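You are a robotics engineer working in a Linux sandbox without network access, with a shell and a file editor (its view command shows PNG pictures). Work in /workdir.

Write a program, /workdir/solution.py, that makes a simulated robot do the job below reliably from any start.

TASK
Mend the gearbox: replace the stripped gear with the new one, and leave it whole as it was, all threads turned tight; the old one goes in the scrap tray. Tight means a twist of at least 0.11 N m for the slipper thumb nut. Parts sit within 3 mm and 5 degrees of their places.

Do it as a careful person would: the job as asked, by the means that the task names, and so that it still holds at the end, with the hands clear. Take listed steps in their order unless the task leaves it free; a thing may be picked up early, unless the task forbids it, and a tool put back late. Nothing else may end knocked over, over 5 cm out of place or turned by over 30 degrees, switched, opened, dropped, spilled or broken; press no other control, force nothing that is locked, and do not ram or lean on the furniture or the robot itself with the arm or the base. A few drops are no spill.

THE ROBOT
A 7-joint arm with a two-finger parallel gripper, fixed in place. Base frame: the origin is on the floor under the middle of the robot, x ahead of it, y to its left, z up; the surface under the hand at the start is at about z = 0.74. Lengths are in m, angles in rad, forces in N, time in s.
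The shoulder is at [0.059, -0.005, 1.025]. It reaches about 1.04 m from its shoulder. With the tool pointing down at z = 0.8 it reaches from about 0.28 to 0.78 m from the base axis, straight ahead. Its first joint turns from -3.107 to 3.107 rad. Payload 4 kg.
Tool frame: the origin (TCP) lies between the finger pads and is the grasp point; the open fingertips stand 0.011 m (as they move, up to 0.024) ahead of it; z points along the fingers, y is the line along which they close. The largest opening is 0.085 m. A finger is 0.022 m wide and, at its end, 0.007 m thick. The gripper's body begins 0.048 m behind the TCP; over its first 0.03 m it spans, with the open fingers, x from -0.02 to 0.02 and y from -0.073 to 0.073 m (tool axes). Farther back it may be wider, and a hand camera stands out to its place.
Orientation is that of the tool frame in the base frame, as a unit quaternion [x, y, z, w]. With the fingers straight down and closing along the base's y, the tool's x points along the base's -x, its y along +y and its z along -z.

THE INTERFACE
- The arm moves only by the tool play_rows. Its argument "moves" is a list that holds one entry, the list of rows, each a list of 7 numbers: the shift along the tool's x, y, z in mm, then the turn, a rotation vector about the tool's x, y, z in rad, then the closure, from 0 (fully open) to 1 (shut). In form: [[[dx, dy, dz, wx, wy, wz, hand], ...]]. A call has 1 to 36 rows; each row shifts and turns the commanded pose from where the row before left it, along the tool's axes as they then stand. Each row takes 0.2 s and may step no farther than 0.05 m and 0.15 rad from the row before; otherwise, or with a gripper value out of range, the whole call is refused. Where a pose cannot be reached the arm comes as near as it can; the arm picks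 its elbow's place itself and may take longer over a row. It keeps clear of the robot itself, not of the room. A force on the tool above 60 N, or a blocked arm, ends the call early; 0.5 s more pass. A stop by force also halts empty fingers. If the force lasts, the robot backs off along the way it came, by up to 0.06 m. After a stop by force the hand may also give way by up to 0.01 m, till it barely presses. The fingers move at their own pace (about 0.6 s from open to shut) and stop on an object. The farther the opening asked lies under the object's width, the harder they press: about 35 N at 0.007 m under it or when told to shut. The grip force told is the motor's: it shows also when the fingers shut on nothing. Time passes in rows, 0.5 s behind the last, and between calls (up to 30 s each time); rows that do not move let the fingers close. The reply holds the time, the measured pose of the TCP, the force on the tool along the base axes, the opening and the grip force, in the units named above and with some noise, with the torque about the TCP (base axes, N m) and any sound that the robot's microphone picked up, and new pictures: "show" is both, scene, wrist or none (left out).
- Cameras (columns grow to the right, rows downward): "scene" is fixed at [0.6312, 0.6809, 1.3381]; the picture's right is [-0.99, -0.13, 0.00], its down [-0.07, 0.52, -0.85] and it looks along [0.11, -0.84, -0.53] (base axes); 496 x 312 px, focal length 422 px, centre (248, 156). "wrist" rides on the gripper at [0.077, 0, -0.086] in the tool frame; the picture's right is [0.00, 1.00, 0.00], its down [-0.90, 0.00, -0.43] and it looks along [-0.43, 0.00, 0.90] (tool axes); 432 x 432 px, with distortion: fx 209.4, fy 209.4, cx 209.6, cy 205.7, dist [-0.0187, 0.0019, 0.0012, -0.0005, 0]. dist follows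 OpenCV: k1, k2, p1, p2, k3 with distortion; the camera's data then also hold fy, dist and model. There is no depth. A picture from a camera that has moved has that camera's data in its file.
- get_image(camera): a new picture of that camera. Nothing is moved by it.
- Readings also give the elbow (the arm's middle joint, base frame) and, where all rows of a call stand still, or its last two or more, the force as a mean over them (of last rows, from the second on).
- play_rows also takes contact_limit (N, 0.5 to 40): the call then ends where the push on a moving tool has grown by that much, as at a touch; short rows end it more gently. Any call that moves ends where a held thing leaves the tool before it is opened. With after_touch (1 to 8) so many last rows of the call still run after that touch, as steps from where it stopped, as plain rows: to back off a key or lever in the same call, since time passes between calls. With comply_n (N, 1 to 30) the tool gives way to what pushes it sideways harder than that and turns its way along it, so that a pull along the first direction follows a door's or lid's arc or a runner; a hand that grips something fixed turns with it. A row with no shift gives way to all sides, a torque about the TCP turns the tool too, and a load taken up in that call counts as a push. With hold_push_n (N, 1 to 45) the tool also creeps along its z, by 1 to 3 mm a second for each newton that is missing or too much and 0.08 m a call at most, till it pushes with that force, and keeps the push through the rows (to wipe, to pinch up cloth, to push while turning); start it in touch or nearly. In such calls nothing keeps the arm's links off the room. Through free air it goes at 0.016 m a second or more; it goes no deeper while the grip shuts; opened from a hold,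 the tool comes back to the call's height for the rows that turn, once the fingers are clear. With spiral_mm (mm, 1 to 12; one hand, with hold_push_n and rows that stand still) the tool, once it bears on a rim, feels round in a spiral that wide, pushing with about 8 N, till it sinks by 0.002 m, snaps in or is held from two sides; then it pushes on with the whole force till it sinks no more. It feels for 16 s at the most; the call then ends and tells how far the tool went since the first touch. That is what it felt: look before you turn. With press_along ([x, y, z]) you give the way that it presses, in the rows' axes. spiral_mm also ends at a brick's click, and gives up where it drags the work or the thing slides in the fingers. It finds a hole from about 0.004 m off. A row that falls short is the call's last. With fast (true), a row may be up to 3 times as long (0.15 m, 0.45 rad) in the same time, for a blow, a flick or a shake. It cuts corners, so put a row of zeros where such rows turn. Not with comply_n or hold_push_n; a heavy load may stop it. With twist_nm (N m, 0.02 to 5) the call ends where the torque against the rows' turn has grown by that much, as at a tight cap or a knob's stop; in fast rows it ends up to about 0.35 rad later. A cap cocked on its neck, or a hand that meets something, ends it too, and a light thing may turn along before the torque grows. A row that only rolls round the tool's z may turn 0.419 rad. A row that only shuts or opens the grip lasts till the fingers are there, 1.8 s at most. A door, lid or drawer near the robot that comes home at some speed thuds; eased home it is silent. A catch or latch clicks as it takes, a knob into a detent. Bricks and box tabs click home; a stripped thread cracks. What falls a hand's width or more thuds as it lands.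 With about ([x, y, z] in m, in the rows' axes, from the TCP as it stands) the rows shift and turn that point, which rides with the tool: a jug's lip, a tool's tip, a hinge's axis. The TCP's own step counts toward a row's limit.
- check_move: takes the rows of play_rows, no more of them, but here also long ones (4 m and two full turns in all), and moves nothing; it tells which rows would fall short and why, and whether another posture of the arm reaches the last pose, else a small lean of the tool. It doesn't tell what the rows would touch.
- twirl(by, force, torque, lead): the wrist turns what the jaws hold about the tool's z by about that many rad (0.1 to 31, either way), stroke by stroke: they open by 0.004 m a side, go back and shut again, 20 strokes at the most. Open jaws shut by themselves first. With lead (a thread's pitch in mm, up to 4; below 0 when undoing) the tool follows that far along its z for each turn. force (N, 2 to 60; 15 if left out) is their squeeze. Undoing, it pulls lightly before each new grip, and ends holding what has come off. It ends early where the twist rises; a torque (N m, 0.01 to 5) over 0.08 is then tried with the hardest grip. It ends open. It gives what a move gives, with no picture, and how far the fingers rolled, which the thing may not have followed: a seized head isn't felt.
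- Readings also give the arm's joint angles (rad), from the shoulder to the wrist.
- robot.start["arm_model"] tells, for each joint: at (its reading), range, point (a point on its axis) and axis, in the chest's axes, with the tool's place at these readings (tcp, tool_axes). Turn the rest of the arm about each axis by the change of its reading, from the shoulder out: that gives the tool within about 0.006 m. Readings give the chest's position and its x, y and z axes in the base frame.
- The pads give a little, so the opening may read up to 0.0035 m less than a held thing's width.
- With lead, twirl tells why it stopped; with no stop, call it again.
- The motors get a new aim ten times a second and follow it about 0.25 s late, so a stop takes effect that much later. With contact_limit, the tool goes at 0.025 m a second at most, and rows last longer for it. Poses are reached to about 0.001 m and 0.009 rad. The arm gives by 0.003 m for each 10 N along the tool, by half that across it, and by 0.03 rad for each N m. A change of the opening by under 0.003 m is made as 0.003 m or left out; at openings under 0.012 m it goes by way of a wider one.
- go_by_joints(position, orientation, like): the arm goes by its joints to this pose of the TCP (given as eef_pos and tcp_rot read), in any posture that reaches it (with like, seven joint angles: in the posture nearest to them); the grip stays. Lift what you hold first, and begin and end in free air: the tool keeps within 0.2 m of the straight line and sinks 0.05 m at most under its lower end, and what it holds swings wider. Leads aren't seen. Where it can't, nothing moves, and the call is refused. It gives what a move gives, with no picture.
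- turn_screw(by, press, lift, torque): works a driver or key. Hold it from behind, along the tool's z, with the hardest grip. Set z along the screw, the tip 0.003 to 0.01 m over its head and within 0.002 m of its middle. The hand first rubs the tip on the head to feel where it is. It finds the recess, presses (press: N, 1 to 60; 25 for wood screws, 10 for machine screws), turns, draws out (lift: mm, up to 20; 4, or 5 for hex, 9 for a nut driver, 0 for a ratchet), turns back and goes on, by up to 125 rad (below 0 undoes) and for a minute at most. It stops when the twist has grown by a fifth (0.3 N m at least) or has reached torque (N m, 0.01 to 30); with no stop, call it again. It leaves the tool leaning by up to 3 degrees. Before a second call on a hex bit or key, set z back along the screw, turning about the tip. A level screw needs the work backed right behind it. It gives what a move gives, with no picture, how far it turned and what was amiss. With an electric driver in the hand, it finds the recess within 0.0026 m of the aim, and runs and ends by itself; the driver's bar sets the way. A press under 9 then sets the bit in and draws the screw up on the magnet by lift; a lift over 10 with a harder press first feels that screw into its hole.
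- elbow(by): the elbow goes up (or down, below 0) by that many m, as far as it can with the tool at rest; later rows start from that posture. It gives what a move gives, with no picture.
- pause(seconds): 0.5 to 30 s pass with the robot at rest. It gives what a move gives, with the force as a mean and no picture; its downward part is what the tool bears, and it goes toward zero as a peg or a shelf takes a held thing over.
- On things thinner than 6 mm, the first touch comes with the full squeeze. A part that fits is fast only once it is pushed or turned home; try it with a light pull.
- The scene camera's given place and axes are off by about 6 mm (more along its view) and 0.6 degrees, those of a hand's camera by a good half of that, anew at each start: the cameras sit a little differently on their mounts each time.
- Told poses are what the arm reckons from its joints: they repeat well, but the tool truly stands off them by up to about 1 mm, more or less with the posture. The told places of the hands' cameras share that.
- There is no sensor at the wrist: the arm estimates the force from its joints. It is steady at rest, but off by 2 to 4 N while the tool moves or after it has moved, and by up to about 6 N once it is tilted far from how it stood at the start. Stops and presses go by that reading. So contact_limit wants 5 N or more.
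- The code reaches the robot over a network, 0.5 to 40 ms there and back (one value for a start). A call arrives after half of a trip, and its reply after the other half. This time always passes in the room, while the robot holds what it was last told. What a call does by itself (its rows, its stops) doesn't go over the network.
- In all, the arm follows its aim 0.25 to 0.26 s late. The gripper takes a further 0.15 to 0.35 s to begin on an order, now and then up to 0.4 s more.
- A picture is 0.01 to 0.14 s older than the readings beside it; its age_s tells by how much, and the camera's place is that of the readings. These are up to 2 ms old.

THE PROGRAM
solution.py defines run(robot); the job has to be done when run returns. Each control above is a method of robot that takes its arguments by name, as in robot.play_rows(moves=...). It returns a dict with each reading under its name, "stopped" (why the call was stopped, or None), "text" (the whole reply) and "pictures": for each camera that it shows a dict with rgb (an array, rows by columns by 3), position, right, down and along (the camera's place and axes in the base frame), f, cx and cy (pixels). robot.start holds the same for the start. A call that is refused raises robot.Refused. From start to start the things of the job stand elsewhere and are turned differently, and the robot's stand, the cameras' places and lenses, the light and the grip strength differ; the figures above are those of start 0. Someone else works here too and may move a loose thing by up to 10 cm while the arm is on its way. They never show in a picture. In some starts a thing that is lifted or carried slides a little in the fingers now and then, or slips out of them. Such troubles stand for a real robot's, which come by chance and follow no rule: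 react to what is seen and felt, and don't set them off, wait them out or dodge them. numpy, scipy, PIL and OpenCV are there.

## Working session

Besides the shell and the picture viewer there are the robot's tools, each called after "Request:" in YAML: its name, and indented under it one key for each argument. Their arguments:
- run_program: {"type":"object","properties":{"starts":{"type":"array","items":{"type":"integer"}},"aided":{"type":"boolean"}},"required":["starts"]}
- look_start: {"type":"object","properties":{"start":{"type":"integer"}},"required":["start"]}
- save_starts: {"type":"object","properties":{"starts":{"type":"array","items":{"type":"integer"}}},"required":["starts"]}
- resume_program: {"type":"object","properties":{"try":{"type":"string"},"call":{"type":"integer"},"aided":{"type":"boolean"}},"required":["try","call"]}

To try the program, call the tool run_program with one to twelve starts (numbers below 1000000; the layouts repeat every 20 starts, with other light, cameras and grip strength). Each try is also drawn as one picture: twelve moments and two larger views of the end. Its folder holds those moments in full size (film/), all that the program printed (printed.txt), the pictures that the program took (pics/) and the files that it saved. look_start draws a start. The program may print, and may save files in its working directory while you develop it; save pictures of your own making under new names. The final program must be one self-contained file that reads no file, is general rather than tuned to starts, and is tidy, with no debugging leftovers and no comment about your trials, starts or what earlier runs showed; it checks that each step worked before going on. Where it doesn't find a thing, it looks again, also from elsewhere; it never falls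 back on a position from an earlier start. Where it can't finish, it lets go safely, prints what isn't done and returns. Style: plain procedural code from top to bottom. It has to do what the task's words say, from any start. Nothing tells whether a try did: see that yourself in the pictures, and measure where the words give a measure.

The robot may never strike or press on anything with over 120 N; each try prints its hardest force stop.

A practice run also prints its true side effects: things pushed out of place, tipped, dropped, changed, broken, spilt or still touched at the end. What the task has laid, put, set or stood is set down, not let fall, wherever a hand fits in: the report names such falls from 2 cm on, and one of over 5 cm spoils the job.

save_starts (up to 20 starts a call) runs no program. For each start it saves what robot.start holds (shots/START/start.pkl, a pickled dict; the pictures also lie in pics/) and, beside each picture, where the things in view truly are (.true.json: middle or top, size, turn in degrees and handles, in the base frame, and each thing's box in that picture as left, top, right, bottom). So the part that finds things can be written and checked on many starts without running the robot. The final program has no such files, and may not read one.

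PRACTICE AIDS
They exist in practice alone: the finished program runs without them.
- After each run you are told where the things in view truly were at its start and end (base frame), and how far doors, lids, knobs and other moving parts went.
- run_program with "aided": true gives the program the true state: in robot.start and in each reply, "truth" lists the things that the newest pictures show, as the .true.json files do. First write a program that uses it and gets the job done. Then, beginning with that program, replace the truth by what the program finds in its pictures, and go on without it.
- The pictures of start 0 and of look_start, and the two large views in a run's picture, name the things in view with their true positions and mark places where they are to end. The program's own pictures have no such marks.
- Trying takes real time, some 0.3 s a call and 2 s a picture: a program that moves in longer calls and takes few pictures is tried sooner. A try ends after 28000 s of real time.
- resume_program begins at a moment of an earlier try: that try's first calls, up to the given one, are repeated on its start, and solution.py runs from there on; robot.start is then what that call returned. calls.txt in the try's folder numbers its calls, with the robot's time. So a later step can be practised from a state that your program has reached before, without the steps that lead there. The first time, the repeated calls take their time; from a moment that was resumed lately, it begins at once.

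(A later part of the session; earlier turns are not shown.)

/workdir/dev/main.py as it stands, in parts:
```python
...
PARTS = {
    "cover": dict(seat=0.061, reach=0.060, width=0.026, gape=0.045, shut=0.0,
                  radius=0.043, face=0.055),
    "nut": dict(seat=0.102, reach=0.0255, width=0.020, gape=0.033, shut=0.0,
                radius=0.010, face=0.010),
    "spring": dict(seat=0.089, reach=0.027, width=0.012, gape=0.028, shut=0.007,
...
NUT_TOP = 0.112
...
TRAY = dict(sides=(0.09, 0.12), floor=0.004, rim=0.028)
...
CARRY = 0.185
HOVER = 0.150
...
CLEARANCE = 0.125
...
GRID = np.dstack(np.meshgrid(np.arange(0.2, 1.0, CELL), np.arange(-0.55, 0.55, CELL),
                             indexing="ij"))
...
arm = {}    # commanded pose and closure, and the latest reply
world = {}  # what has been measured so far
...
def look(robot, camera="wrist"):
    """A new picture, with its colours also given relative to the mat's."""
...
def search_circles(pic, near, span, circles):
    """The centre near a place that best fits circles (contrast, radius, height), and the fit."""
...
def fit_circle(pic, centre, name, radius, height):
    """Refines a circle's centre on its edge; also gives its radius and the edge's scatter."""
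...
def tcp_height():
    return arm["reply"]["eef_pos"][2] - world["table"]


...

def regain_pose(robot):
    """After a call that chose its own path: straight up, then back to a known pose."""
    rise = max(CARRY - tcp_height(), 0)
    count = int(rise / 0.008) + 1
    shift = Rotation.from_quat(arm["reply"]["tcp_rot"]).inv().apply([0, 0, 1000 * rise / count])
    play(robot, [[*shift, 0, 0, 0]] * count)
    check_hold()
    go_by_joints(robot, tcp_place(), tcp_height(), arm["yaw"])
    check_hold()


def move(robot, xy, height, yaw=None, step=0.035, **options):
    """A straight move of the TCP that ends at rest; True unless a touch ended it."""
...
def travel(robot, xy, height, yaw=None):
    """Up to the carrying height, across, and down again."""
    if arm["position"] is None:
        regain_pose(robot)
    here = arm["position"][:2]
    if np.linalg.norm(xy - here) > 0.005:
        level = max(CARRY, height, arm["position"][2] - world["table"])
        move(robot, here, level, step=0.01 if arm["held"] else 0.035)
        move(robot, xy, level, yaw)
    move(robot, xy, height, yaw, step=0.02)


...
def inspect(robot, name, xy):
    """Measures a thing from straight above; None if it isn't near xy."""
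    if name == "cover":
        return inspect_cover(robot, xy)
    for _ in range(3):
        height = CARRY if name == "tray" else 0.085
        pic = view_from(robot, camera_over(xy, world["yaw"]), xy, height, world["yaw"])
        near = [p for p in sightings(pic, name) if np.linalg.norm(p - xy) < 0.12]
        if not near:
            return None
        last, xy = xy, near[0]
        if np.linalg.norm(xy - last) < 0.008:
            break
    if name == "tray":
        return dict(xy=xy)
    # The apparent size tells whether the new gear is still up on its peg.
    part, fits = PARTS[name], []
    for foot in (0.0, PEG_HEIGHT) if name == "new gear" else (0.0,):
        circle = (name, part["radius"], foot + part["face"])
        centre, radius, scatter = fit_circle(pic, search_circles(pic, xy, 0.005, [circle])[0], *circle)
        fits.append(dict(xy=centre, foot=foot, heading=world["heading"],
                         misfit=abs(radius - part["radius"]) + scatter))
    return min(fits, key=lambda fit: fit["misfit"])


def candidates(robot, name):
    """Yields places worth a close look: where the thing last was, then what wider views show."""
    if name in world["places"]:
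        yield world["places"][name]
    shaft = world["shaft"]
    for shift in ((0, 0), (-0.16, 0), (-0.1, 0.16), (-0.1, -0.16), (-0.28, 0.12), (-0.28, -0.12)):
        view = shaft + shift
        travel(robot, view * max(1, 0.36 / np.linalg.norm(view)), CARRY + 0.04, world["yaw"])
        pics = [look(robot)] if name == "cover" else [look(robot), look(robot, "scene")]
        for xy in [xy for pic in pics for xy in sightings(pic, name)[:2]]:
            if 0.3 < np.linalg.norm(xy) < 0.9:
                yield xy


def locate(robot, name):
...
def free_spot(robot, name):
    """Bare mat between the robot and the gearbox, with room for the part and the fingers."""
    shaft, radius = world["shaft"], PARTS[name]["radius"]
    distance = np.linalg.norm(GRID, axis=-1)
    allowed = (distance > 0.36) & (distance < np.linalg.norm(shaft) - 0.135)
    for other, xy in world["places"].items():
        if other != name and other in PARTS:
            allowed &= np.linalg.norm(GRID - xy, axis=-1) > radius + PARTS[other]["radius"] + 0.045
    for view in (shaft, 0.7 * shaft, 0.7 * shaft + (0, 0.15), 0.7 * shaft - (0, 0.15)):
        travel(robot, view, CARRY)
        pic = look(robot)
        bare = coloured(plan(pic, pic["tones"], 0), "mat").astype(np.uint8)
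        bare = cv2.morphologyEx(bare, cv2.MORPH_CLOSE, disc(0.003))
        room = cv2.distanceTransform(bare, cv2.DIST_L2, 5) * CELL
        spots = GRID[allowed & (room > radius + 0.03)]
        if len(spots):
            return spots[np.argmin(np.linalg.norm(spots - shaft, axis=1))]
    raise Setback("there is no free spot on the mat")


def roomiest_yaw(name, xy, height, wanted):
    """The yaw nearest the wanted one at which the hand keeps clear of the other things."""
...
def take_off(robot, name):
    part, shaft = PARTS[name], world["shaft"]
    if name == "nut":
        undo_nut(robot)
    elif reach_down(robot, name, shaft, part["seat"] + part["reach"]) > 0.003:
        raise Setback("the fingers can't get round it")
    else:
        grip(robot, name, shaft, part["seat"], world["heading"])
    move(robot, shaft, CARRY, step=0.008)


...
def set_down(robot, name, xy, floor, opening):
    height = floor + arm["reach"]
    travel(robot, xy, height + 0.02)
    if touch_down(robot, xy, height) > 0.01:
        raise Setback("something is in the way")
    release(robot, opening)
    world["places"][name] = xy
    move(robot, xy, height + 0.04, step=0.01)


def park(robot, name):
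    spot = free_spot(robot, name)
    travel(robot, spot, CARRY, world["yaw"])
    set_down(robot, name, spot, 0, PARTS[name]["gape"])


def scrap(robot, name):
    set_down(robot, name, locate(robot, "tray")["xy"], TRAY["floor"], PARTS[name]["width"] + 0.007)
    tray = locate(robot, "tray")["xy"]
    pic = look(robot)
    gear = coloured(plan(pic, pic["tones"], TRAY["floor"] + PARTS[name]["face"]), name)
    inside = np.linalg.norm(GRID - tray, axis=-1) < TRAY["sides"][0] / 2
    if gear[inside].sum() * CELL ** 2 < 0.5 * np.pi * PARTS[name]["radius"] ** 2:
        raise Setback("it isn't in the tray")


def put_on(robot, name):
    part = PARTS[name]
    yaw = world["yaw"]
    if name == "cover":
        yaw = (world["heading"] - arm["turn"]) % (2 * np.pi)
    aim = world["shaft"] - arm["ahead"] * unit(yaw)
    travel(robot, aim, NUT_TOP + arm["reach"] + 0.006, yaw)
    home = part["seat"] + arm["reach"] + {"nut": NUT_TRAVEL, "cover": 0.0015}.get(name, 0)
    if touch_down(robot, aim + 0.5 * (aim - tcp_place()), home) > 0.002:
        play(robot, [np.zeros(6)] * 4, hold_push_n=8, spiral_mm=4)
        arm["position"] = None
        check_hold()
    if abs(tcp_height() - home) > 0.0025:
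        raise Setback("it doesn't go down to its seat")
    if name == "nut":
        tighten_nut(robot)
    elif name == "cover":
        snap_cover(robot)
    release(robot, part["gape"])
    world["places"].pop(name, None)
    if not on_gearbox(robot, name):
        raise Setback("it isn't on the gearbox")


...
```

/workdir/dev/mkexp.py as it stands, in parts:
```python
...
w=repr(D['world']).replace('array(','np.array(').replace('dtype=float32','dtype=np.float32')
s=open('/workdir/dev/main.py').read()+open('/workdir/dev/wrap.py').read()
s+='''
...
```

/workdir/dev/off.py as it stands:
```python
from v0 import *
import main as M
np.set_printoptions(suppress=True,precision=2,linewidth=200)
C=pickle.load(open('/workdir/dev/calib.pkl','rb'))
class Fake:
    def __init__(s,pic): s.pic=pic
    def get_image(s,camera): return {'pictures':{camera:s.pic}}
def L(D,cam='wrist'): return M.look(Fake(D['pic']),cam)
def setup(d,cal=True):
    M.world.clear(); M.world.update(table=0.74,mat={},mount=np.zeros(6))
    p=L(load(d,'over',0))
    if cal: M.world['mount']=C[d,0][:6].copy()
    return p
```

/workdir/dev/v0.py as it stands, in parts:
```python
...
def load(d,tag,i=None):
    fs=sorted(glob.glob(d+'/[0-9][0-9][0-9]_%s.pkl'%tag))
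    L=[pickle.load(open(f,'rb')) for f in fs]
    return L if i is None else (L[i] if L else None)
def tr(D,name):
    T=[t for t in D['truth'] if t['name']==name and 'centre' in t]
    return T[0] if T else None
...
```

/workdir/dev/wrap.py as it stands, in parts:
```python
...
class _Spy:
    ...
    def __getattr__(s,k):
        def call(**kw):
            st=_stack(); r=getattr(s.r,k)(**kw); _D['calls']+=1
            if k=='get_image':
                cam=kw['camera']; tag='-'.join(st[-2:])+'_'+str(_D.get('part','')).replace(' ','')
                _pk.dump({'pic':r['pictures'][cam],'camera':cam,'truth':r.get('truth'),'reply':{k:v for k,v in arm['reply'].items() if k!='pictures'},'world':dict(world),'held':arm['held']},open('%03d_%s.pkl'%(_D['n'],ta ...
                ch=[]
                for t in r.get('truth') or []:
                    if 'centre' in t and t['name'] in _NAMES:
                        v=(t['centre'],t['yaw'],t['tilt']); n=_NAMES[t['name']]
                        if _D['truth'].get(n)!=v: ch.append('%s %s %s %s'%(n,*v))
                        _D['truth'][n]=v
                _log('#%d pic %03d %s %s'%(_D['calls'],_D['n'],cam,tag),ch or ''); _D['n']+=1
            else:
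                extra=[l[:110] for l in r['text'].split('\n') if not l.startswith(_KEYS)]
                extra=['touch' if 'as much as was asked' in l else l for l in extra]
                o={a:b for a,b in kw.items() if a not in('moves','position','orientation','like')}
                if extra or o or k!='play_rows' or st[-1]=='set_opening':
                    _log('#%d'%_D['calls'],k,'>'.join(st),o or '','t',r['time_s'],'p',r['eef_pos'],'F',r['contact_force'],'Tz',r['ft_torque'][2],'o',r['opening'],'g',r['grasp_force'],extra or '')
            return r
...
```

```bash
cd /workdir; f() { sed -n "$2" runs/013_start$1/log.txt | grep -v "on_gearbox>set_op\|reach_down>set_op\|regain_pose>go" | sed -E "s/ Tz \S+| t \S+|np.float64|array|play_rows |'//g" | cut -c1-200; }; echo 21; grep -n "new gear put_on" runs/013_start21/log.txt; f 21 '96,112p'; grep -n "spring put_on" runs/013_start21/log.txt;  f 21 '/spring put_on/,/nut put_on/p'; echo 4; f 4 '156,176p'; echo 10; f 10 '70,108p'; echo 9; f 9 '/nut put_on/,/twirl/p'; f 9 '/nut park/,/spring park/p'
```

```text
21
96:== new gear put_on
== new gear put_on
#143 pic 024 wrist on_gearbox_newgear 
    on_gearbox False
#145 pic 025 wrist locate-candidates_newgear 
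#146 pic 026 scene locate-candidates_newgear 
#150 pic 027 wrist inspect-view_from_newgear 
#154 pic 028 wrist inspect-view_from_newgear 
   inspect new gear {xy: ([623.11,  58.24]), foot: (0.0), heading: (-90.07), misfit: (0.59)}
    roomiest_yaw 1569.7
#159 pick_up>reach_down>move {contact_limit: 8} p [0.6232, 0.0587, 0.7656] F [-0.1, 0.0, 4.3] o 0.0567 g 1.0 
#160 pick_up>grip>set_opening  p [0.6249, 0.0588, 0.7682] F [1.4, -0.1, 7.2] o 0.0427 g 40.9 
   ahead -0.57 turn -180.0
#164 put_on>touch_down>move {contact_limit: 6} p [0.6393, -0.0987, 0.8602] F [1.3, -0.5, -0.1] o 0.0427 g 40.2 [touch]
#165 put_on>touch_down>move {contact_limit: 6} p [0.6398, -0.0989, 0.8602] F [0.9, -1.4, -0.2] o 0.0427 g 40.7 [touch]
    touch_down 20.5
153:== spring put_on
== spring put_on
#224 pic 036 wrist on_gearbox_spring 
    on_gearbox False
#228 pic 037 wrist inspect-view_from_spring 
   inspect spring {xy: ([ 482.69, -170.79]), foot: (0.0), heading: (-90.07), misfit: (0.4)}
    roomiest_yaw 1569.7
#233 pick_up>reach_down>move {contact_limit: 8} p [0.4823, -0.1709, 0.7666] F [1.5, 0.2, -0.5] o 0.0283 g 0.1 
#234 pick_up>grip>set_opening  p [0.4823, -0.1709, 0.7667] F [0.7, 0.0, -0.8] o 0.0119 g 27.0 
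   ahead 0.11 turn -180.0
#238 put_on>touch_down>move {contact_limit: 6} p [0.6398, -0.1004, 0.8531] F [0.2, -0.4, 1.6] o 0.0119 g 26.6 [touch]
    touch_down -2.6
#240 pic 038 wrist park-free_spot_spring [spring [0.64, -0.1, 0.907] -90.0 0]
    free_spot [ 482.  -170.5]
#245 park>set_down>touch_down>move {contact_limit: 6} p [0.4821, -0.1713, 0.7642] F [1.2, -0.8, 0.3] o 0.0119 g 26.8 [touch]
    touch_down -2.5
#246 park>set_down>release>set_opening  p [0.4821, -0.1713, 0.7642] F [1.3, -1.0, -0.2] o 0.0283 g 0.1 
#252 pic 039 wrist on_gearbox_spring [spring [0.482, -0.172, 0.746] -90.0 0]
    on_gearbox False
#256 pic 040 wrist inspect-view_from_spring 
   inspect spring {xy: ([ 481.95, -171.11]), foot: (0.0), heading: (-90.07), misfit: (0.43)}
    roomiest_yaw 1569.7
#261 pick_up>reach_down>move {contact_limit: 8} p [0.4823, -0.1716, 0.7665] F [0.9, -0.6, 0.6] o 0.0283 g 0.0 
#262 pick_up>grip>set_opening  p [0.4823, -0.1716, 0.7665] F [1.1, -0.5, 0.6] o 0.0119 g 26.4 
   ahead 0.49 turn -180.0
#266 put_on>touch_down>move {contact_limit: 6} p [0.6401, -0.101, 0.8554] F [0.8, -0.8, -0.5] o 0.0119 g 25.9 [touch]
    touch_down -0.1
#267 put_on>release>set_opening  p [0.6401, -0.101, 0.8553] F [0.9, -0.8, -1.2] o 0.0283 g 0.1 
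#270 pic 041 wrist put_on-on_gearbox_spring [spring [0.64, -0.101, 0.835] -90.0 0]
    on_gearbox True
== nut put_on
4
#222 pic 038 wrist inspect-view_from_nut 
   inspect nut {xy: ([595.83,  97.69]), foot: (0.0), heading: (-90.15), misfit: (0.43)}
    roomiest_yaw 1568.3
#227 pick_up>reach_down>move {contact_limit: 8} p [0.5956, 0.0972, 0.7653] F [-0.7, -0.6, 0.3] o 0.0332 g 0.0 
#228 pick_up>grip>set_opening  p [0.5956, 0.0972, 0.7653] F [-0.9, -0.2, -0.3] o 0.0191 g 39.0 
   ahead 0.49 turn -180.0
#229 put_on>travel>move  p [0.5953, 0.0968, 0.8055] F [-0.6, 0.6, -0.5] o 0.0 g 28.4 [stopped in row 5: the held thing left the tool; the commanded pose is now the measured one]
#236 pic 039 wrist on_gearbox_nut [nut [0.595, 0.098, 0.745] 134.0 0]
    on_gearbox False
#240 pic 040 wrist inspect-view_from_nut 
   inspect nut {xy: ([594.77,  96.99]), foot: (0.0), heading: (-90.15), misfit: (0.4)}
    roomiest_yaw 1568.3
#245 pick_up>reach_down>move {contact_limit: 8} p [0.5947, 0.0968, 0.7654] F [0.3, 0.1, 0.7] o 0.0328 g 0.0 
#246 pick_up>grip>set_opening  p [0.5947, 0.0968, 0.7654] F [0.5, 0.6, 1.1] o 0.0191 g 38.8 
   ahead 0.19 turn -180.0
#250 put_on>touch_down>move {contact_limit: 6} p [0.7402, -0.0011, 0.8719] F [-1.2, -0.7, 0.9] o 0.0191 g 38.9 [touch]
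    touch_down -0.2
10
#100 take_off>reach_down>move {contact_limit: 8} p [0.5904, 0.0003, 0.8474] F [-1.7, -0.6, 1.9] o 0.0304 g 0.0 
#101 take_off>grip>set_opening  p [0.5904, 0.0003, 0.8474] F [-1.6, -0.5, 2.0] o 0.0161 g 32.6 
   ahead 0.09 turn -180.0
#104 pic 017 wrist park-free_spot_plate [plate [0.59, 0.0, 0.901] -90.0 0]
    free_spot [380.  74.]
#108 park>set_down>travel>move  p [0.3797, 0.0741, 0.7887] F [-1.2, 0.5, 3.0] o 0.0 g 23.6 [stopped in row 9: the held thing left the tool; the commanded pose is now the measured one]
#115 pic 018 wrist on_gearbox_plate [plate [0.38, 0.074, 0.745] -90.0 0]
    on_gearbox False
#117 pic 019 wrist locate-candidates_plate 
#118 pic 020 scene locate-candidates_plate 
#122 pic 021 wrist inspect-view_from_plate 
   inspect plate {xy: ([380.48,  74.02]), foot: (0.0), heading: (-89.69), misfit: (0.12)}
    roomiest_yaw 1576.4
#127 pick_up>reach_down>move {contact_limit: 8} p [0.3803, 0.0739, 0.7693] F [-1.5, 0.0, 1.1] o 0.0295 g 0.0 
#128 pick_up>grip>set_opening  p [0.3803, 0.0739, 0.7692] F [-1.1, 0.2, 1.4] o 0.0161 g 33.0 
   ahead 0.12 turn -180.0
#129 park>free_spot>travel>move  p [0.3808, 0.0736, 0.8698] F [-0.9, -0.1, -0.1] o 0.0 g 26.6 [stopped in row 11: the held thing left the tool; the commanded pose is now the measured one]
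   !! free_spot it isnt in the fingers
#136 pic 022 wrist on_gearbox_plate [plate [0.379, 0.073, 0.745] -90.0 0]
    on_gearbox False
#140 pic 023 wrist inspect-view_from_plate 
   inspect plate {xy: ([379.66,  73.63]), foot: (0.0), heading: (-89.69), misfit: (0.13)}
    roomiest_yaw 1576.4
#145 pick_up>reach_down>move {contact_limit: 8} p [0.3798, 0.0735, 0.769] F [-1.0, 1.5, 3.0] o 0.0295 g 0.0 
#146 pick_up>grip>set_opening  p [0.3798, 0.0735, 0.769] F [-0.9, 1.2, 3.1] o 0.0161 g 32.8 
   ahead 0.13 turn -180.0
#150 pic 024 wrist park-free_spot_plate [plate [0.59, 0.001, 0.903] -90.0 1]
    free_spot [380.  74.]
#155 park>set_down>touch_down>move {contact_limit: 6} p [0.3809, 0.0744, 0.7688] F [-0.7, 0.8, 2.9] o 0.0161 g 33.0 [touch]
    touch_down -0.2
#156 park>set_down>release>set_opening  p [0.3809, 0.0744, 0.7688] F [-0.7, 0.7, 2.5] o 0.0304 g 0.1 
== old gear scrap
9
== nut put_on
#217 pic 037 wrist on_gearbox_nut 
    on_gearbox False
#221 pic 038 wrist inspect-view_from_nut 
   inspect nut {xy: ([604.65,  46.47]), foot: (0.0), heading: (-89.98), misfit: (0.39)}
    roomiest_yaw 1571.3
#226 pick_up>reach_down>move {contact_limit: 8} p [0.6045, 0.0452, 0.7652] F [-1.3, 0.8, 3.7] o 0.0333 g 0.1 
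#227 pick_up>grip>set_opening  p [0.6046, 0.0452, 0.7652] F [-1.5, 0.7, 3.9] o 0.0 g 32.7 
   !! grip it isnt in the fingers
#232 pic 039 wrist on_gearbox_nut [nut [0.531, 0.094, 0.745] 141.0 0]
    on_gearbox False
#236 pic 040 wrist inspect-view_from_nut 
   inspect nut None
#240 pic 041 wrist locate-candidates_nut 
#241 pic 042 scene locate-candidates_nut 
#245 pic 043 wrist inspect-view_from_nut 
#249 pic 044 wrist inspect-view_from_nut 
   inspect nut {xy: ([532.05,  92.69]), foot: (0.0), heading: (-89.98), misfit: (0.4)}
    roomiest_yaw 1571.3
#254 pick_up>reach_down>move {contact_limit: 8} p [0.5319, 0.0917, 0.7653] F [0.0, -1.2, 3.9] o 0.0323 g 0.1 
#255 pick_up>grip>set_opening  p [0.5319, 0.0917, 0.7652] F [-0.2, -1.0, 2.3] o 0.0195 g 43.9 
   ahead 0.99 turn -180.0
#259 put_on>touch_down>move {contact_limit: 6} p [0.741, -0.0528, 0.8711] F [0.1, 0.3, 1.8] o 0.0195 g 43.8 [touch]
    touch_down -0.8
#260 twirl put_on>tighten_nut>twirl {by: 13, lead: 0.8, force: 30, torque: 0.22} p [0.7404, -0.052, 0.8708] F [1.1, -0.5, 1.6] o 0.0291 g 0.0 [fingers rolled: 13.003, strokes: 5]
== nut park
#47 pic 012 wrist on_gearbox_nut [cover [0.605, -0.058, 0.767] -90.0 0]
    on_gearbox True
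#50 take_off>undo_nut>reach_for_nut>reach_down>move {contact_limit: 8} p [0.7411, -0.052, 0.8664] F [0.6, -1.0, 3.5] o 0.0328 g 0.1 
#51 twirl take_off>undo_nut>twirl {by: -13, lead: -0.8, force: 30} p [0.74, -0.0517, 0.8685] F [-0.9, 0.0, 2.3] o 0.0296 g 0.0 [fingers rolled: -13.003, strokes: 5]
#56 take_off>undo_nut>reach_for_nut>reach_down>move {contact_limit: 8} p [0.7404, -0.0514, 0.869] F [1.3, -1.0, 3.1] o 0.0328 g 0.0 
#57 twirl take_off>undo_nut>twirl {by: -13, lead: -0.8, force: 30} p [0.7405, -0.0514, 0.8709] F [-0.8, -1.3, 2.2] o 0.0304 g 0.1 [fingers rolled: -13.003, strokes: 5]
#62 take_off>undo_nut>reach_for_nut>reach_down>move {contact_limit: 8} p [0.7406, -0.0518, 0.8707] F [-0.5, -0.8, 1.3] o 0.0333 g 0.0 
#63 twirl take_off>undo_nut>twirl {by: -13, lead: -0.8, force: 30} p [0.7401, -0.0514, 0.8776] F [-0.9, -1.5, 1.7] o 0.0192 g 44.1 [fingers rolled: -13.003, strokes: 5, stopped: it has come off its th
#68 pic 013 wrist park-free_spot_nut [nut [0.74, -0.051, 0.904] 134.0 0]
    free_spot [605.  47.]
#73 park>set_down>touch_down>move {contact_limit: 6} p [0.6048, 0.0463, 0.7655] F [0.2, -1.7, 3.1] o 0.0192 g 43.8 [touch]
    touch_down 0.1
#74 park>set_down>release>set_opening  p [0.6048, 0.0463, 0.7654] F [0.5, -1.9, 2.7] o 0.0333 g 0.0 
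== spring park
```

```bash
cd /workdir/dev; cat >> off.py <<'E'
def P(f):
    D=pickle.load(open(f,'rb')); M.world.clear(); M.world.update(D['world']); return D,L(D,D['camera'])
def pf(d,n): return glob.glob('/workdir/runs/%s/%03d_*.pkl'%(d,n))[0]
NM={'cover':'gear cover','nut':'slipper thumb nut','spring':'slipper spring','plate':'slipper plate','old gear':'stripped gear','new gear':'new gear','tray':'scrap tray'}
E
cat > t9.py <<'E'
from off import *
for name in ('new gear','nut','spring','plate'):
  for f in sorted(glob.glob('/workdir/runs/01[13]*/*inspect*_%s.pkl'%name.replace(' ',''))):
    D,p=P(f); t=tr(D,NM[name])
    if not t: continue
    xy=np.array(t['centre'][:2]); off=np.linalg.norm(xy-p['position'][:2])
    if off>0.03: continue
    part=M.PARTS[name]; out=[]
    for foot in (0,.018) if name=='new gear' else (0,):
        c=(name,part['radius'],foot+part['face'])
        c0,sc=M.search_circles(p,xy,0.005,[c]); ce,r,s=M.fit_circle(p,c0,*c)
        out.append('sc %.2f r %.2f s %.2f d %s'%(sc,r*1e3,s*1e3,(ce-xy)*1e3))
    print(f[14:30],name,'z %.3f off %.0f'%(t['centre'][2],off*1e3),' | '.join(out))
E
python t9.py
```

```text
011_start0/028_l new gear z 0.761 off 17 sc 0.57 r 22.21 s 0.72 d [-3.13 -1.15] | sc 1.00 r 22.51 s 0.13 d [ 0.58 -0.05]
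011_start0/029_l new gear z 0.761 off 2 sc 0.59 r 22.09 s 0.70 d [-1.11 -3.02] | sc 1.00 r 22.48 s 0.11 d [ 0.79 -0.16]
011_start0/032_l new gear z 0.743 off 4 sc 1.00 r 22.29 s 0.08 d [ 1.26 -0.41] | sc 0.28 r 20.38 s 0.03 d [0.97 0.18]
011_start0/035_l new gear z 0.743 off 1 sc 1.00 r 22.24 s 0.08 d [ 1.38 -0.28] | sc 0.33 r 20.37 s 0.03 d [ 1.1  -0.11]
011_start0/038_l new gear z 0.743 off 1 sc 1.00 r 22.31 s 0.07 d [ 1.2  -0.01] | sc 0.33 r 20.40 s 0.03 d [0.95 0.22]
011_start0/041_l new gear z 0.743 off 1 sc 1.00 r 22.28 s 0.08 d [ 1.16 -0.46] | sc 0.33 r 20.38 s 0.02 d [ 0.94 -0.18]
011_start0/044_l new gear z 0.743 off 1 sc 1.00 r 22.30 s 0.10 d [ 0.63 -0.09] | sc 0.31 r 20.39 s 0.04 d [0.5  0.04]
011_start3/028_l new gear z 0.761 off 17 sc 0.56 r 22.36 s 0.56 d [1.81 0.31] | sc 1.00 r 22.60 s 0.15 d [-0.39 -0.03]
011_start3/029_l new gear z 0.761 off 2 sc 0.56 r 22.31 s 0.68 d [-3.12 -1.35] | sc 1.00 r 22.56 s 0.12 d [-0.03  0.22]
011_start3/032_l new gear z 0.743 off 4 sc 1.00 r 22.34 s 0.11 d [-0.08  0.46] | sc 0.28 r 20.32 s 0.03 d [-0.81  1.65]
013_start0/028_i new gear z 0.761 off 16 sc 0.58 r 22.08 s 0.65 d [-0.07  1.07] | sc 1.00 r 22.50 s 0.12 d [ 0.59 -0.38]
013_start0/029_i new gear z 0.761 off 3 sc 0.59 r 22.07 s 0.75 d [1.42 3.85] | sc 1.00 r 22.45 s 0.11 d [0.77 0.04]
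013_start10/035_ new gear z 0.761 off 17 sc 0.62 r 21.93 s 0.52 d [ 3.51 -4.59] | sc 1.00 r 22.46 s 0.19 d [0.47 0.16]
013_start10/036_ new gear z 0.761 off 2 sc 0.60 r 22.05 s 0.51 d [-1.4   3.19] | sc 1.00 r 22.32 s 0.21 d [0.55 0.21]
013_start14/028_ new gear z 0.761 off 18 sc 0.61 r 22.08 s 0.76 d [ 3.1  -4.54] | sc 1.00 r 22.46 s 0.12 d [-0.18  0.11]
013_start14/029_ new gear z 0.761 off 1 sc 0.59 r 22.10 s 0.67 d [4.15 0.57] | sc 1.00 r 22.41 s 0.12 d [-0.07  0.48]
013_start18/028_ new gear z 0.761 off 15 sc 0.58 r 22.19 s 0.63 d [-4.18 -3.95] | sc 1.00 r 22.51 s 0.15 d [-0.4  -0.84]
013_start18/029_ new gear z 0.761 off 4 sc 0.58 r 22.09 s 0.68 d [-1.31  2.32] | sc 1.00 r 22.46 s 0.16 d [-0.34 -0.86]
013_start21/027_ new gear z 0.761 off 15 sc 0.58 r 22.07 s 0.47 d [2.23 0.95] | sc 1.00 r 22.50 s 0.20 d [-0.1   0.67]
013_start21/028_ new gear z 0.761 off 2 sc 0.61 r 22.10 s 0.65 d [-3.77  1.21] | sc 1.00 r 22.50 s 0.17 d [-0.37  0.55]
013_start21/031_ new gear z 0.743 off 5 sc 1.00 r 22.27 s 0.16 d [0.14 0.21] | sc 0.27 r 20.32 s 0.04 d [-0.08  1.36]
013_start4/028_i new gear z 0.761 off 18 sc 0.59 r 22.06 s 0.55 d [-1.69  0.04] | sc 1.00 r 22.43 s 0.14 d [-0.15 -0.79]
013_start4/029_i new gear z 0.761 off 3 sc 0.59 r 22.00 s 0.70 d [ 0.81 -4.11] | sc 1.00 r 22.44 s 0.10 d [ 0.28 -0.42]
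013_start8/027_i new gear z 0.761 off 15 sc 0.58 r 22.14 s 0.66 d [-2.94 -3.16] | sc 1.00 r 22.55 s 0.11 d [ 0.02 -0.24]
013_start8/028_i new gear z 0.761 off 3 sc 0.58 r 22.19 s 0.71 d [3.12 3.43] | sc 1.00 r 22.57 s 0.08 d [ 0.38 -0.04]
013_start9/028_i new gear z 0.761 off 15 sc 0.58 r 22.14 s 0.49 d [ 2.64 -0.47] | sc 1.00 r 22.46 s 0.12 d [ 0.74 -1.32]
013_start9/029_i new gear z 0.761 off 4 sc 0.56 r 22.23 s 0.57 d [4.48 0.02] | sc 1.00 r 22.47 s 0.16 d [ 0.78 -1.2 ]
011_start3/041_l nut z 0.745 off 1 sc 0.96 r 9.64 s 0.07 d [0.07 0.18]
013_start0/038_i nut z 0.745 off 2 sc 0.97 r 9.73 s 0.04 d [ 0.67 -0.65]
013_start10/045_ nut z 0.745 off 0 sc 0.98 r 9.64 s 0.07 d [ 0.29 -0.06]
013_start14/038_ nut z 0.745 off 2 sc 0.99 r 9.67 s 0.05 d [-0.04  0.36]
013_start18/038_ nut z 0.745 off 1 sc 0.98 r 9.67 s 0.04 d [-0.31 -0.01]
013_start21/043_ nut z 0.745 off 0 sc 0.99 r 9.64 s 0.03 d [0.39 0.27]
013_start4/038_i nut z 0.745 off 1 sc 0.99 r 9.64 s 0.07 d [-0.17 -0.31]
013_start4/040_i nut z 0.745 off 1 sc 0.99 r 9.64 s 0.04 d [-0.23 -1.01]
013_start8/037_i nut z 0.745 off 1 sc 0.98 r 9.71 s 0.08 d [0.   0.01]
013_start9/038_i nut z 0.745 off 2 sc 0.97 r 9.66 s 0.05 d [ 0.65 -1.53]
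013_start9/043_i nut z 0.745 off 16 sc 0.97 r 9.63 s 0.06 d [ 0.8 -1.5]
013_start9/044_i nut z 0.745 off 4 sc 0.97 r 9.67 s 0.07 d [ 1.05 -1.31]
011_start3/038_l spring z 0.746 off 1 sc 0.98 r 6.39 s 0.05 d [0.34 0.67]
013_start0/035_i spring z 0.746 off 2 sc 0.97 r 6.43 s 0.06 d [0.87 0.33]
013_start10/042_ spring z 0.746 off 1 sc 0.99 r 6.36 s 0.03 d [0.35 0.03]
013_start14/035_ spring z 0.746 off 2 sc 0.98 r 6.39 s 0.04 d [0.55 1.22]
013_start18/035_ spring z 0.746 off 1 sc 0.98 r 6.39 s 0.04 d [-0.21 -0.27]
013_start21/037_ spring z 0.746 off 1 sc 0.96 r 6.38 s 0.02 d [0.69 0.21]
013_start21/040_ spring z 0.746 off 2 sc 0.97 r 6.41 s 0.02 d [-0.05  0.89]
013_start4/035_i spring z 0.746 off 1 sc 0.97 r 6.38 s 0.05 d [-0.63 -0.34]
013_start8/034_i spring z 0.746 off 1 sc 0.99 r 6.44 s 0.06 d [ 0.  -0.1]
013_start9/035_i spring z 0.746 off 4 sc 0.97 r 6.41 s 0.05 d [ 0.23 -2.09]
011_start3/035_l plate z 0.745 off 0 sc 0.94 r 15.84 s 0.07 d [ 0.14 -0.32]
013_start0/032_i plate z 0.745 off 2 sc 0.95 r 15.78 s 0.06 d [1.09 0.01]
013_start10/021_ plate z 0.745 off 8 sc 0.97 r 15.94 s 0.05 d [0.48 0.02]
013_start10/023_ plate z 0.745 off 2 sc 0.97 r 15.93 s 0.07 d [0.66 0.63]
013_start10/039_ plate z 0.745 off 1 sc 0.98 r 15.91 s 0.07 d [0.43 0.5 ]
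013_start14/032_ plate z 0.745 off 2 sc 0.98 r 15.81 s 0.06 d [0.2  0.16]
013_start18/032_ plate z 0.745 off 1 sc 0.93 r 15.86 s 0.06 d [ 0.35 -0.35]
013_start21/034_ plate z 0.745 off 1 sc 0.98 r 15.87 s 0.05 d [-0.3   0.24]
013_start4/032_i plate z 0.745 off 1 sc 0.97 r 15.80 s 0.05 d [ 0.64 -0.51]
013_start8/031_i plate z 0.745 off 1 sc 0.93 r 15.74 s 0.08 d [ 0.48 -0.41]
013_start9/032_i plate z 0.745 off 3 sc 0.96 r 15.84 s 0.07 d [ 0.51 -1.63]
```

```bash
cd /workdir; python - <<'E'
s=open('dev/main.py').read()
a=s.index('        centre, radius, scatter = fit_circle(pic, search_circles'); b=s.index('def candidates(')
s=s[:a]+'''        centre, fit = search_circles(pic, xy, 0.005, [circle])
        fits.append(dict(xy=fit_circle(pic, centre, *circle)[0], foot=foot, fit=fit,
                         heading=world["heading"]))
    return max(fits, key=lambda found: found["fit"])


'''+s[b:]
s=s.replace('''    if abs(tcp_height() - home) > 0.0025:''','''    if not -0.006 < tcp_height() - home < 0.0025:''')
s=s.replace('''        level = max(CARRY, height, arm["position"][2] - world["table"])
        move(robot, here, level, step=0.01 if arm["held"] else 0.035)
        move(robot, xy, level, yaw)
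''','''        level = max(carrying_height(), height, arm["position"][2] - world["table"])
        move(robot, here, level, step=0.01 if arm["held"] else 0.035)
        move(robot, xy, level, yaw, step=0.02 if arm["held"] else 0.035)
''')
s=s.replace('''def regain_pose(robot):''','''def carrying_height():
    """The TCP's height at which the fingers and what they hold pass over the gearbox."""
    return max(NUT_TOP + 0.01 + arm["reach"], HOVER) if arm["held"] else HOVER


def regain_pose(robot):''')
s=s.replace("rise = max(CARRY - tcp_height(), 0)","rise = max(carrying_height() - tcp_height(), 0)")
s=s.replace("    move(robot, shaft, CARRY, step=0.008)","    move(robot, shaft, carrying_height(), step=0.008)")
s=s.replace("""        travel(robot, view, CARRY)
        pic = look(robot)
        bare""","""        travel(robot, view, carrying_height())
        pic = look(robot)
        bare""")
s=s.replace("""    spot = free_spot(robot, name)
    travel(robot, spot, CARRY, world["yaw"])
    set_down(robot, name, spot, 0, PARTS[name]["gape"])""","""    set_down(robot, name, free_spot(robot, name), 0, PARTS[name]["gape"])""")
s=s.replace("""    travel(robot, xy, height + 0.02)
""","""    travel(robot, xy, height + 0.02, roomiest_yaw(name, xy, height, world["yaw"]))
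""")
s=s.replace("""    allowed = (distance > 0.36) & (distance < np.linalg.norm(shaft) - 0.135)
""","""    allowed = (distance > 0.36) & (distance < np.linalg.norm(shaft) - 0.09)
    allowed &= np.linalg.norm(GRID - shaft, axis=-1) > CLEARANCE + 0.01
""")
# find the tray before the gear is in the fingers
s=s.replace('''    set_down(robot, name, locate(robot, "tray")["xy"], TRAY["floor"]''','''    set_down(robot, name, locate(robot, "tray")["xy"], TRAY["floor"]''')
open('dev/main.py','w').write(s)
E
cat dev/main.py dev/wrap.py > solution.py; python -c "import solution"
```

```text
(no output)
```

Request:
run_program:
  starts: [22,23,24,25,26,27,28,29,30,31,32,33]
  aided: true

```text
start 22: the program ran to its end; ended at 822 s after 286 calls; force stops 0; side effects: none; picture: runs/014_start22/film.png
truly, at the start (base frame, m): new gear middle [0.575, 0.055, 0.761], turned -90.0 degrees; slipper plate middle [0.59, -0.1, 0.823], turned -90.0 degrees; slipper thumb nut middle [0.59, -0.1, 0.847], turned -90.0 degrees; gear cover middle [0.59, -0.108, 0.828], turned -90.0 degrees; stripped gear middle [0.59, -0.1, 0.815], turned -90.0 degrees; scrap tray top [0.58, -0.285, 0.744], turned -90.0 degrees; scrap tray middle [0.58, -0.285, 0.754], turned -90.0 degrees; leaflet middle [0.837, -0.196, 0.873], turned -97.0 degrees
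truly, at the end (base frame, m): new gear middle [0.59, -0.1, 0.815], turned -90.0 degrees; slipper plate middle [0.59, -0.1, 0.823], turned -90.0 degrees; slipper spring middle [0.589, -0.1, 0.835], turned -90.0 degrees; slipper thumb nut middle [0.59, -0.1, 0.847], turned 99.0 degrees; gear cover middle [0.59, -0.108, 0.828], turned -90.0 degrees; stripped gear middle [0.58, -0.285, 0.747], turned -90.0 degrees; scrap tray top [0.58, -0.285, 0.744], turned -90.0 degrees; scrap tray middle [0.58, -0.285, 0.754], turned -90.0 degrees; leaflet middle [0.837, -0.196, 0.873], turned -97.0 degrees
plate: it isn't in the fingers
The gearbox is mended.

start 23: the program ran to its end; ended at 814 s after 277 calls; force stops 0; side effects: none; picture: runs/014_start23/film.png
truly, at the start (base frame, m): new gear middle [0.725, 0.105, 0.761], turned -90.0 degrees; slipper plate middle [0.74, -0.05, 0.823], turned -90.0 degrees; slipper thumb nut middle [0.74, -0.05, 0.847], turned -90.0 degrees; gear cover middle [0.74, -0.058, 0.828], turned -90.0 degrees; stripped gear middle [0.74, -0.05, 0.815], turned -90.0 degrees; scrap tray top [0.73, -0.235, 0.744], turned -90.0 degrees
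truly, at the end (base frame, m): new gear middle [0.74, -0.05, 0.815], turned -90.0 degrees; slipper plate middle [0.74, -0.05, 0.823], turned -90.0 degrees; slipper thumb nut middle [0.74, -0.05, 0.847], turned 98.0 degrees; gear cover middle [0.74, -0.058, 0.828], turned -89.0 degrees; stripped gear middle [0.729, -0.235, 0.747], turned -90.0 degrees; scrap tray top [0.73, -0.235, 0.744], turned -90.0 degrees; scrap tray middle [0.73, -0.235, 0.754], turned -90.0 degrees
The gearbox is mended.

start 24: the program ran to its end; ended at 811 s after 277 calls; force stops 0; side effects: none; picture: runs/014_start24/film.png
truly, at the start (base frame, m): new gear middle [0.725, 0.155, 0.761], turned -90.0 degrees; slipper plate middle [0.74, 0.0, 0.823], turned -90.0 degrees; slipper thumb nut middle [0.74, 0.0, 0.847], turned -90.0 degrees; gear cover middle [0.74, -0.008, 0.828], turned -90.0 degrees; stripped gear middle [0.74, 0.0, 0.815], turned -90.0 degrees; scrap tray top [0.73, -0.185, 0.744], turned -90.0 degrees
truly, at the end (base frame, m): new gear middle [0.74, 0.0, 0.815], turned -90.0 degrees; slipper plate middle [0.74, 0.0, 0.823], turned -90.0 degrees; slipper thumb nut middle [0.74, 0.0, 0.847], turned 97.0 degrees; gear cover middle [0.74, -0.008, 0.828], turned -90.0 degrees; stripped gear middle [0.73, -0.185, 0.747], turned -90.0 degrees; scrap tray top [0.73, -0.185, 0.744], turned -90.0 degrees; scrap tray middle [0.73, -0.185, 0.754], turned -90.0 degrees
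The gearbox is mended.

start 25: the program ran to its end; ended at 895 s after 333 calls; force stops 0; side effects: none; picture: runs/014_start25/film.png
truly, at the start (base frame, m): new gear middle [0.625, 0.105, 0.761], turned -90.0 degrees; slipper plate middle [0.64, -0.05, 0.823], turned -90.0 degrees; slipper thumb nut middle [0.64, -0.05, 0.847], turned -90.0 degrees; gear cover middle [0.64, -0.058, 0.828], turned -90.0 degrees; stripped gear middle [0.64, -0.05, 0.815], turned -90.0 degrees; scrap tray top [0.63, -0.235, 0.744], turned -90.0 degrees
truly, at the end (base frame, m): new gear middle [0.64, -0.05, 0.815], turned -90.0 degrees; slipper plate middle [0.64, -0.05, 0.823], turned -90.0 degrees; slipper spring middle [0.638, -0.051, 0.835], turned -157.0 degrees; slipper thumb nut middle [0.64, -0.05, 0.847], turned 100.0 degrees; gear cover middle [0.64, -0.058, 0.828], turned -90.0 degrees; stripped gear middle [0.629, -0.235, 0.747], turned -90.0 degrees; scrap tray top [0.63, -0.235, 0.744], turned -90.0 degrees; scrap tray middle [0.63, -0.235, 0.754], turned -90.0 degrees
nut: it isn't in the fingers
plate: it isn't in the fingers
spring: it isn't in the fingers
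The gearbox is mended.

start 26: the program ran to its end; ended at 611 s after 280 calls; force stops 0; side effects: none; picture: runs/014_start26/film.png
truly, at the start (base frame, m): new gear middle [0.575, 0.205, 0.761], turned -90.0 degrees; slipper plate middle [0.59, 0.05, 0.823], turned -90.0 degrees; slipper thumb nut middle [0.59, 0.05, 0.847], turned -90.0 degrees; gear cover middle [0.59, 0.042, 0.828], turned -90.0 degrees; stripped gear middle [0.59, 0.05, 0.815], turned -90.0 degrees; scrap tray top [0.58, -0.135, 0.744], turned -90.0 degrees
truly, at the end (base frame, m): new gear middle [0.59, 0.05, 0.815], turned -90.0 degrees; slipper plate middle [0.59, 0.05, 0.823], turned -90.0 degrees; slipper spring middle [0.469, 0.174, 0.746], turned -90.0 degrees; slipper thumb nut middle [0.484, -0.034, 0.745], turned 134.0 degrees; gear cover middle [0.51, 0.142, 0.767], turned -85.0 degrees; stripped gear middle [0.581, -0.136, 0.747], turned -90.0 degrees; scrap tray top [0.58, -0.135, 0.744], turned -90.0 degrees; scrap tray middle [0.58, -0.135, 0.754], turned -90.0 degrees
spring: the fingers can't get round it
spring: the fingers can't get round it
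spring: the fingers can't get round it
spring: the fingers can't get round it
spring: the fingers can't get round it
spring: the fingers can't get round it
Stopped: no success with the spring in 6 tries. Not done: put on the spring, put on the nut, put on the cover

start 27: the program ran to its end; ended at 838 s after 296 calls; force stops 0; side effects: none; picture: runs/014_start27/film.png
truly, at the start (base frame, m): new gear middle [0.675, 0.155, 0.761], turned -90.0 degrees; slipper plate middle [0.69, 0.0, 0.823], turned -90.0 degrees; slipper thumb nut middle [0.69, 0.0, 0.847], turned -90.0 degrees; gear cover middle [0.69, -0.008, 0.828], turned -90.0 degrees; stripped gear middle [0.69, 0.0, 0.815], turned -90.0 degrees; scrap tray top [0.68, -0.185, 0.744], turned -90.0 degrees
truly, at the end (base frame, m): new gear middle [0.69, 0.0, 0.815], turned -90.0 degrees; slipper plate middle [0.69, 0.0, 0.823], turned -90.0 degrees; slipper spring middle [0.689, -0.001, 0.835], turned -101.0 degrees; slipper thumb nut middle [0.69, 0.0, 0.847], turned 95.0 degrees; gear cover middle [0.69, -0.008, 0.828], turned -90.0 degrees; stripped gear middle [0.681, -0.185, 0.747], turned -90.0 degrees; scrap tray top [0.68, -0.185, 0.744], turned -90.0 degrees; scrap tray middle [0.68, -0.185, 0.754], turned -90.0 degrees; leaflet middle [0.866, 0.111, 0.873], turned -86.0 degrees
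spring: it isn't in the fingers
The gearbox is mended.

start 28: the program ran to its end; ended at 828 s after 273 calls; force stops 0; side effects: none; picture: runs/014_start28/film.png
truly, at the start (base frame, m): new gear middle [0.725, 0.205, 0.761], turned -90.0 degrees; slipper plate middle [0.74, 0.05, 0.823], turned -90.0 degrees; slipper thumb nut middle [0.74, 0.05, 0.847], turned -90.0 degrees; gear cover middle [0.74, 0.042, 0.828], turned -90.0 degrees; stripped gear middle [0.74, 0.05, 0.815], turned -90.0 degrees; scrap tray top [0.635, 0.083, 0.744], turned -84.0 degrees; scrap tray middle [0.635, 0.083, 0.754], turned -84.0 degrees
truly, at the end (base frame, m): new gear middle [0.74, 0.05, 0.815], turned -90.0 degrees; slipper plate middle [0.74, 0.05, 0.823], turned -91.0 degrees; slipper thumb nut middle [0.74, 0.05, 0.847], turned 98.0 degrees; gear cover middle [0.74, 0.042, 0.828], turned -91.0 degrees; stripped gear middle [0.636, 0.082, 0.747], turned -90.0 degrees; scrap tray top [0.635, 0.083, 0.744], turned -84.0 degrees; scrap tray middle [0.635, 0.083, 0.754], turned -84.0 degrees
The gearbox is mended.

start 29: the program ran to its end; ended at 1193 s after 355 calls; force stops 0; side effects: none; picture: runs/014_start29/film.png
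truly, at the start (base frame, m): new gear middle [0.725, 0.105, 0.761], turned -90.0 degrees; slipper plate middle [0.74, -0.05, 0.823], turned -90.0 degrees; slipper thumb nut middle [0.74, -0.05, 0.847], turned -90.0 degrees; gear cover middle [0.74, -0.058, 0.828], turned -90.0 degrees; stripped gear middle [0.74, -0.05, 0.815], turned -90.0 degrees; scrap tray top [0.73, -0.235, 0.744], turned -90.0 degrees; scrap tray middle [0.73, -0.235, 0.754], turned -90.0 degrees
truly, at the end (base frame, m): new gear middle [0.74, -0.05, 0.815], turned -90.0 degrees; slipper plate middle [0.74, -0.05, 0.823], turned -90.0 degrees; slipper thumb nut middle [0.74, -0.05, 0.847], turned 116.0 degrees; gear cover middle [0.74, -0.058, 0.828], turned -89.0 degrees; stripped gear middle [0.732, -0.236, 0.747], turned -90.0 degrees; scrap tray top [0.73, -0.235, 0.744], turned -90.0 degrees; scrap tray middle [0.73, -0.235, 0.754], turned -90.0 degrees
nut: it doesn't come tight
The gearbox is mended.

start 30: the program ran to its end; ended at 845 s after 284 calls; force stops 0; side effects: none; picture: runs/014_start30/film.png
truly, at the start (base frame, m): new gear middle [0.575, 0.155, 0.761], turned -90.0 degrees; slipper plate middle [0.59, 0.0, 0.823], turned -90.0 degrees; slipper thumb nut middle [0.59, 0.0, 0.847], turned -90.0 degrees; gear cover middle [0.59, -0.008, 0.828], turned -90.0 degrees; stripped gear middle [0.59, 0.0, 0.815], turned -90.0 degrees; scrap tray top [0.58, -0.185, 0.744], turned -90.0 degrees
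truly, at the end (base frame, m): new gear middle [0.59, 0.0, 0.815], turned -91.0 degrees; slipper plate middle [0.59, 0.0, 0.823], turned -90.0 degrees; slipper spring middle [0.588, 0.0, 0.835], turned -90.0 degrees; slipper thumb nut middle [0.59, 0.0, 0.847], turned 130.0 degrees; gear cover middle [0.59, -0.008, 0.828], turned -90.0 degrees; stripped gear middle [0.579, -0.186, 0.747], turned -90.0 degrees; scrap tray top [0.58, -0.185, 0.744], turned -90.0 degrees; scrap tray middle [0.58, -0.185, 0.754], turned -90.0 degrees; leaflet middle [0.797, -0.091, 0.873], turned -75.0 degrees
The gearbox is mended.

start 31: the program ran to its end; ended at 807 s after 278 calls; force stops 0; side effects: none; picture: runs/014_start31/film.png
truly, at the start (base frame, m): new gear middle [0.575, 0.055, 0.761], turned -90.0 degrees; slipper plate middle [0.59, -0.1, 0.823], turned -90.0 degrees; slipper thumb nut middle [0.59, -0.1, 0.847], turned -90.0 degrees; gear cover middle [0.59, -0.108, 0.828], turned -90.0 degrees; stripped gear middle [0.59, -0.1, 0.815], turned -90.0 degrees; scrap tray top [0.58, -0.285, 0.744], turned -90.0 degrees; scrap tray middle [0.58, -0.285, 0.754], turned -90.0 degrees
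truly, at the end (base frame, m): new gear middle [0.59, -0.1, 0.815], turned -89.0 degrees; slipper plate middle [0.59, -0.1, 0.823], turned -90.0 degrees; slipper spring middle [0.589, -0.099, 0.835], turned -90.0 degrees; slipper thumb nut middle [0.59, -0.1, 0.847], turned 99.0 degrees; gear cover middle [0.59, -0.108, 0.828], turned -90.0 degrees; stripped gear middle [0.579, -0.285, 0.747], turned -90.0 degrees; scrap tray top [0.58, -0.285, 0.744], turned -90.0 degrees; scrap tray middle [0.58, -0.285, 0.754], turned -90.0 degrees; leaflet middle [0.841, -0.131, 0.873], turned -109.0 degrees
The gearbox is mended.

start 32: the program ran to its end; ended at 847 s after 301 calls; force stops 0; side effects: none; picture: runs/014_start32/film.png
truly, at the start (base frame, m): new gear middle [0.675, 0.155, 0.761], turned -90.0 degrees; slipper plate middle [0.69, 0.0, 0.823], turned -90.0 degrees; slipper thumb nut middle [0.69, 0.0, 0.847], turned -90.0 degrees; gear cover middle [0.69, -0.008, 0.828], turned -90.0 degrees; stripped gear middle [0.69, 0.0, 0.815], turned -90.0 degrees; scrap tray top [0.68, -0.185, 0.744], turned -90.0 degrees
truly, at the end (base frame, m): new gear middle [0.69, 0.0, 0.815], turned -90.0 degrees; slipper plate middle [0.69, 0.0, 0.823], turned -90.0 degrees; slipper spring middle [0.689, -0.001, 0.835], turned -90.0 degrees; slipper thumb nut middle [0.69, 0.0, 0.847], turned 68.0 degrees; gear cover middle [0.69, -0.008, 0.828], turned -89.0 degrees; stripped gear middle [0.682, -0.187, 0.747], turned -90.0 degrees; scrap tray top [0.68, -0.185, 0.744], turned -90.0 degrees; scrap tray middle [0.68, -0.185, 0.754], turned -90.0 degrees
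nut: it isn't in the fingers
The gearbox is mended.

start 33: the program ran to its end; ended at 829 s after 283 calls; force stops 0; side effects: none; picture: runs/014_start33/film.png
truly, at the start (base frame, m): new gear middle [0.575, 0.205, 0.761], turned -90.0 degrees; slipper plate middle [0.59, 0.05, 0.823], turned -90.0 degrees; slipper thumb nut middle [0.59, 0.05, 0.847], turned -90.0 degrees; gear cover middle [0.59, 0.042, 0.828], turned -90.0 degrees; stripped gear middle [0.59, 0.05, 0.815], turned -90.0 degrees; scrap tray top [0.58, -0.135, 0.744], turned -90.0 degrees
truly, at the end (base frame, m): new gear middle [0.59, 0.05, 0.815], turned -91.0 degrees; slipper plate middle [0.59, 0.05, 0.823], turned -90.0 degrees; slipper spring middle [0.59, 0.05, 0.835], turned -90.0 degrees; slipper thumb nut middle [0.59, 0.05, 0.847], turned 98.0 degrees; gear cover middle [0.59, 0.042, 0.828], turned -89.0 degrees; stripped gear middle [0.581, -0.135, 0.747], turned -90.0 degrees; scrap tray top [0.58, -0.135, 0.744], turned -90.0 degrees; scrap tray middle [0.58, -0.135, 0.754], turned -90.0 degrees; leaflet middle [0.789, -0.069, 0.873], turned -97.0 degrees
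The gearbox is mended.
```

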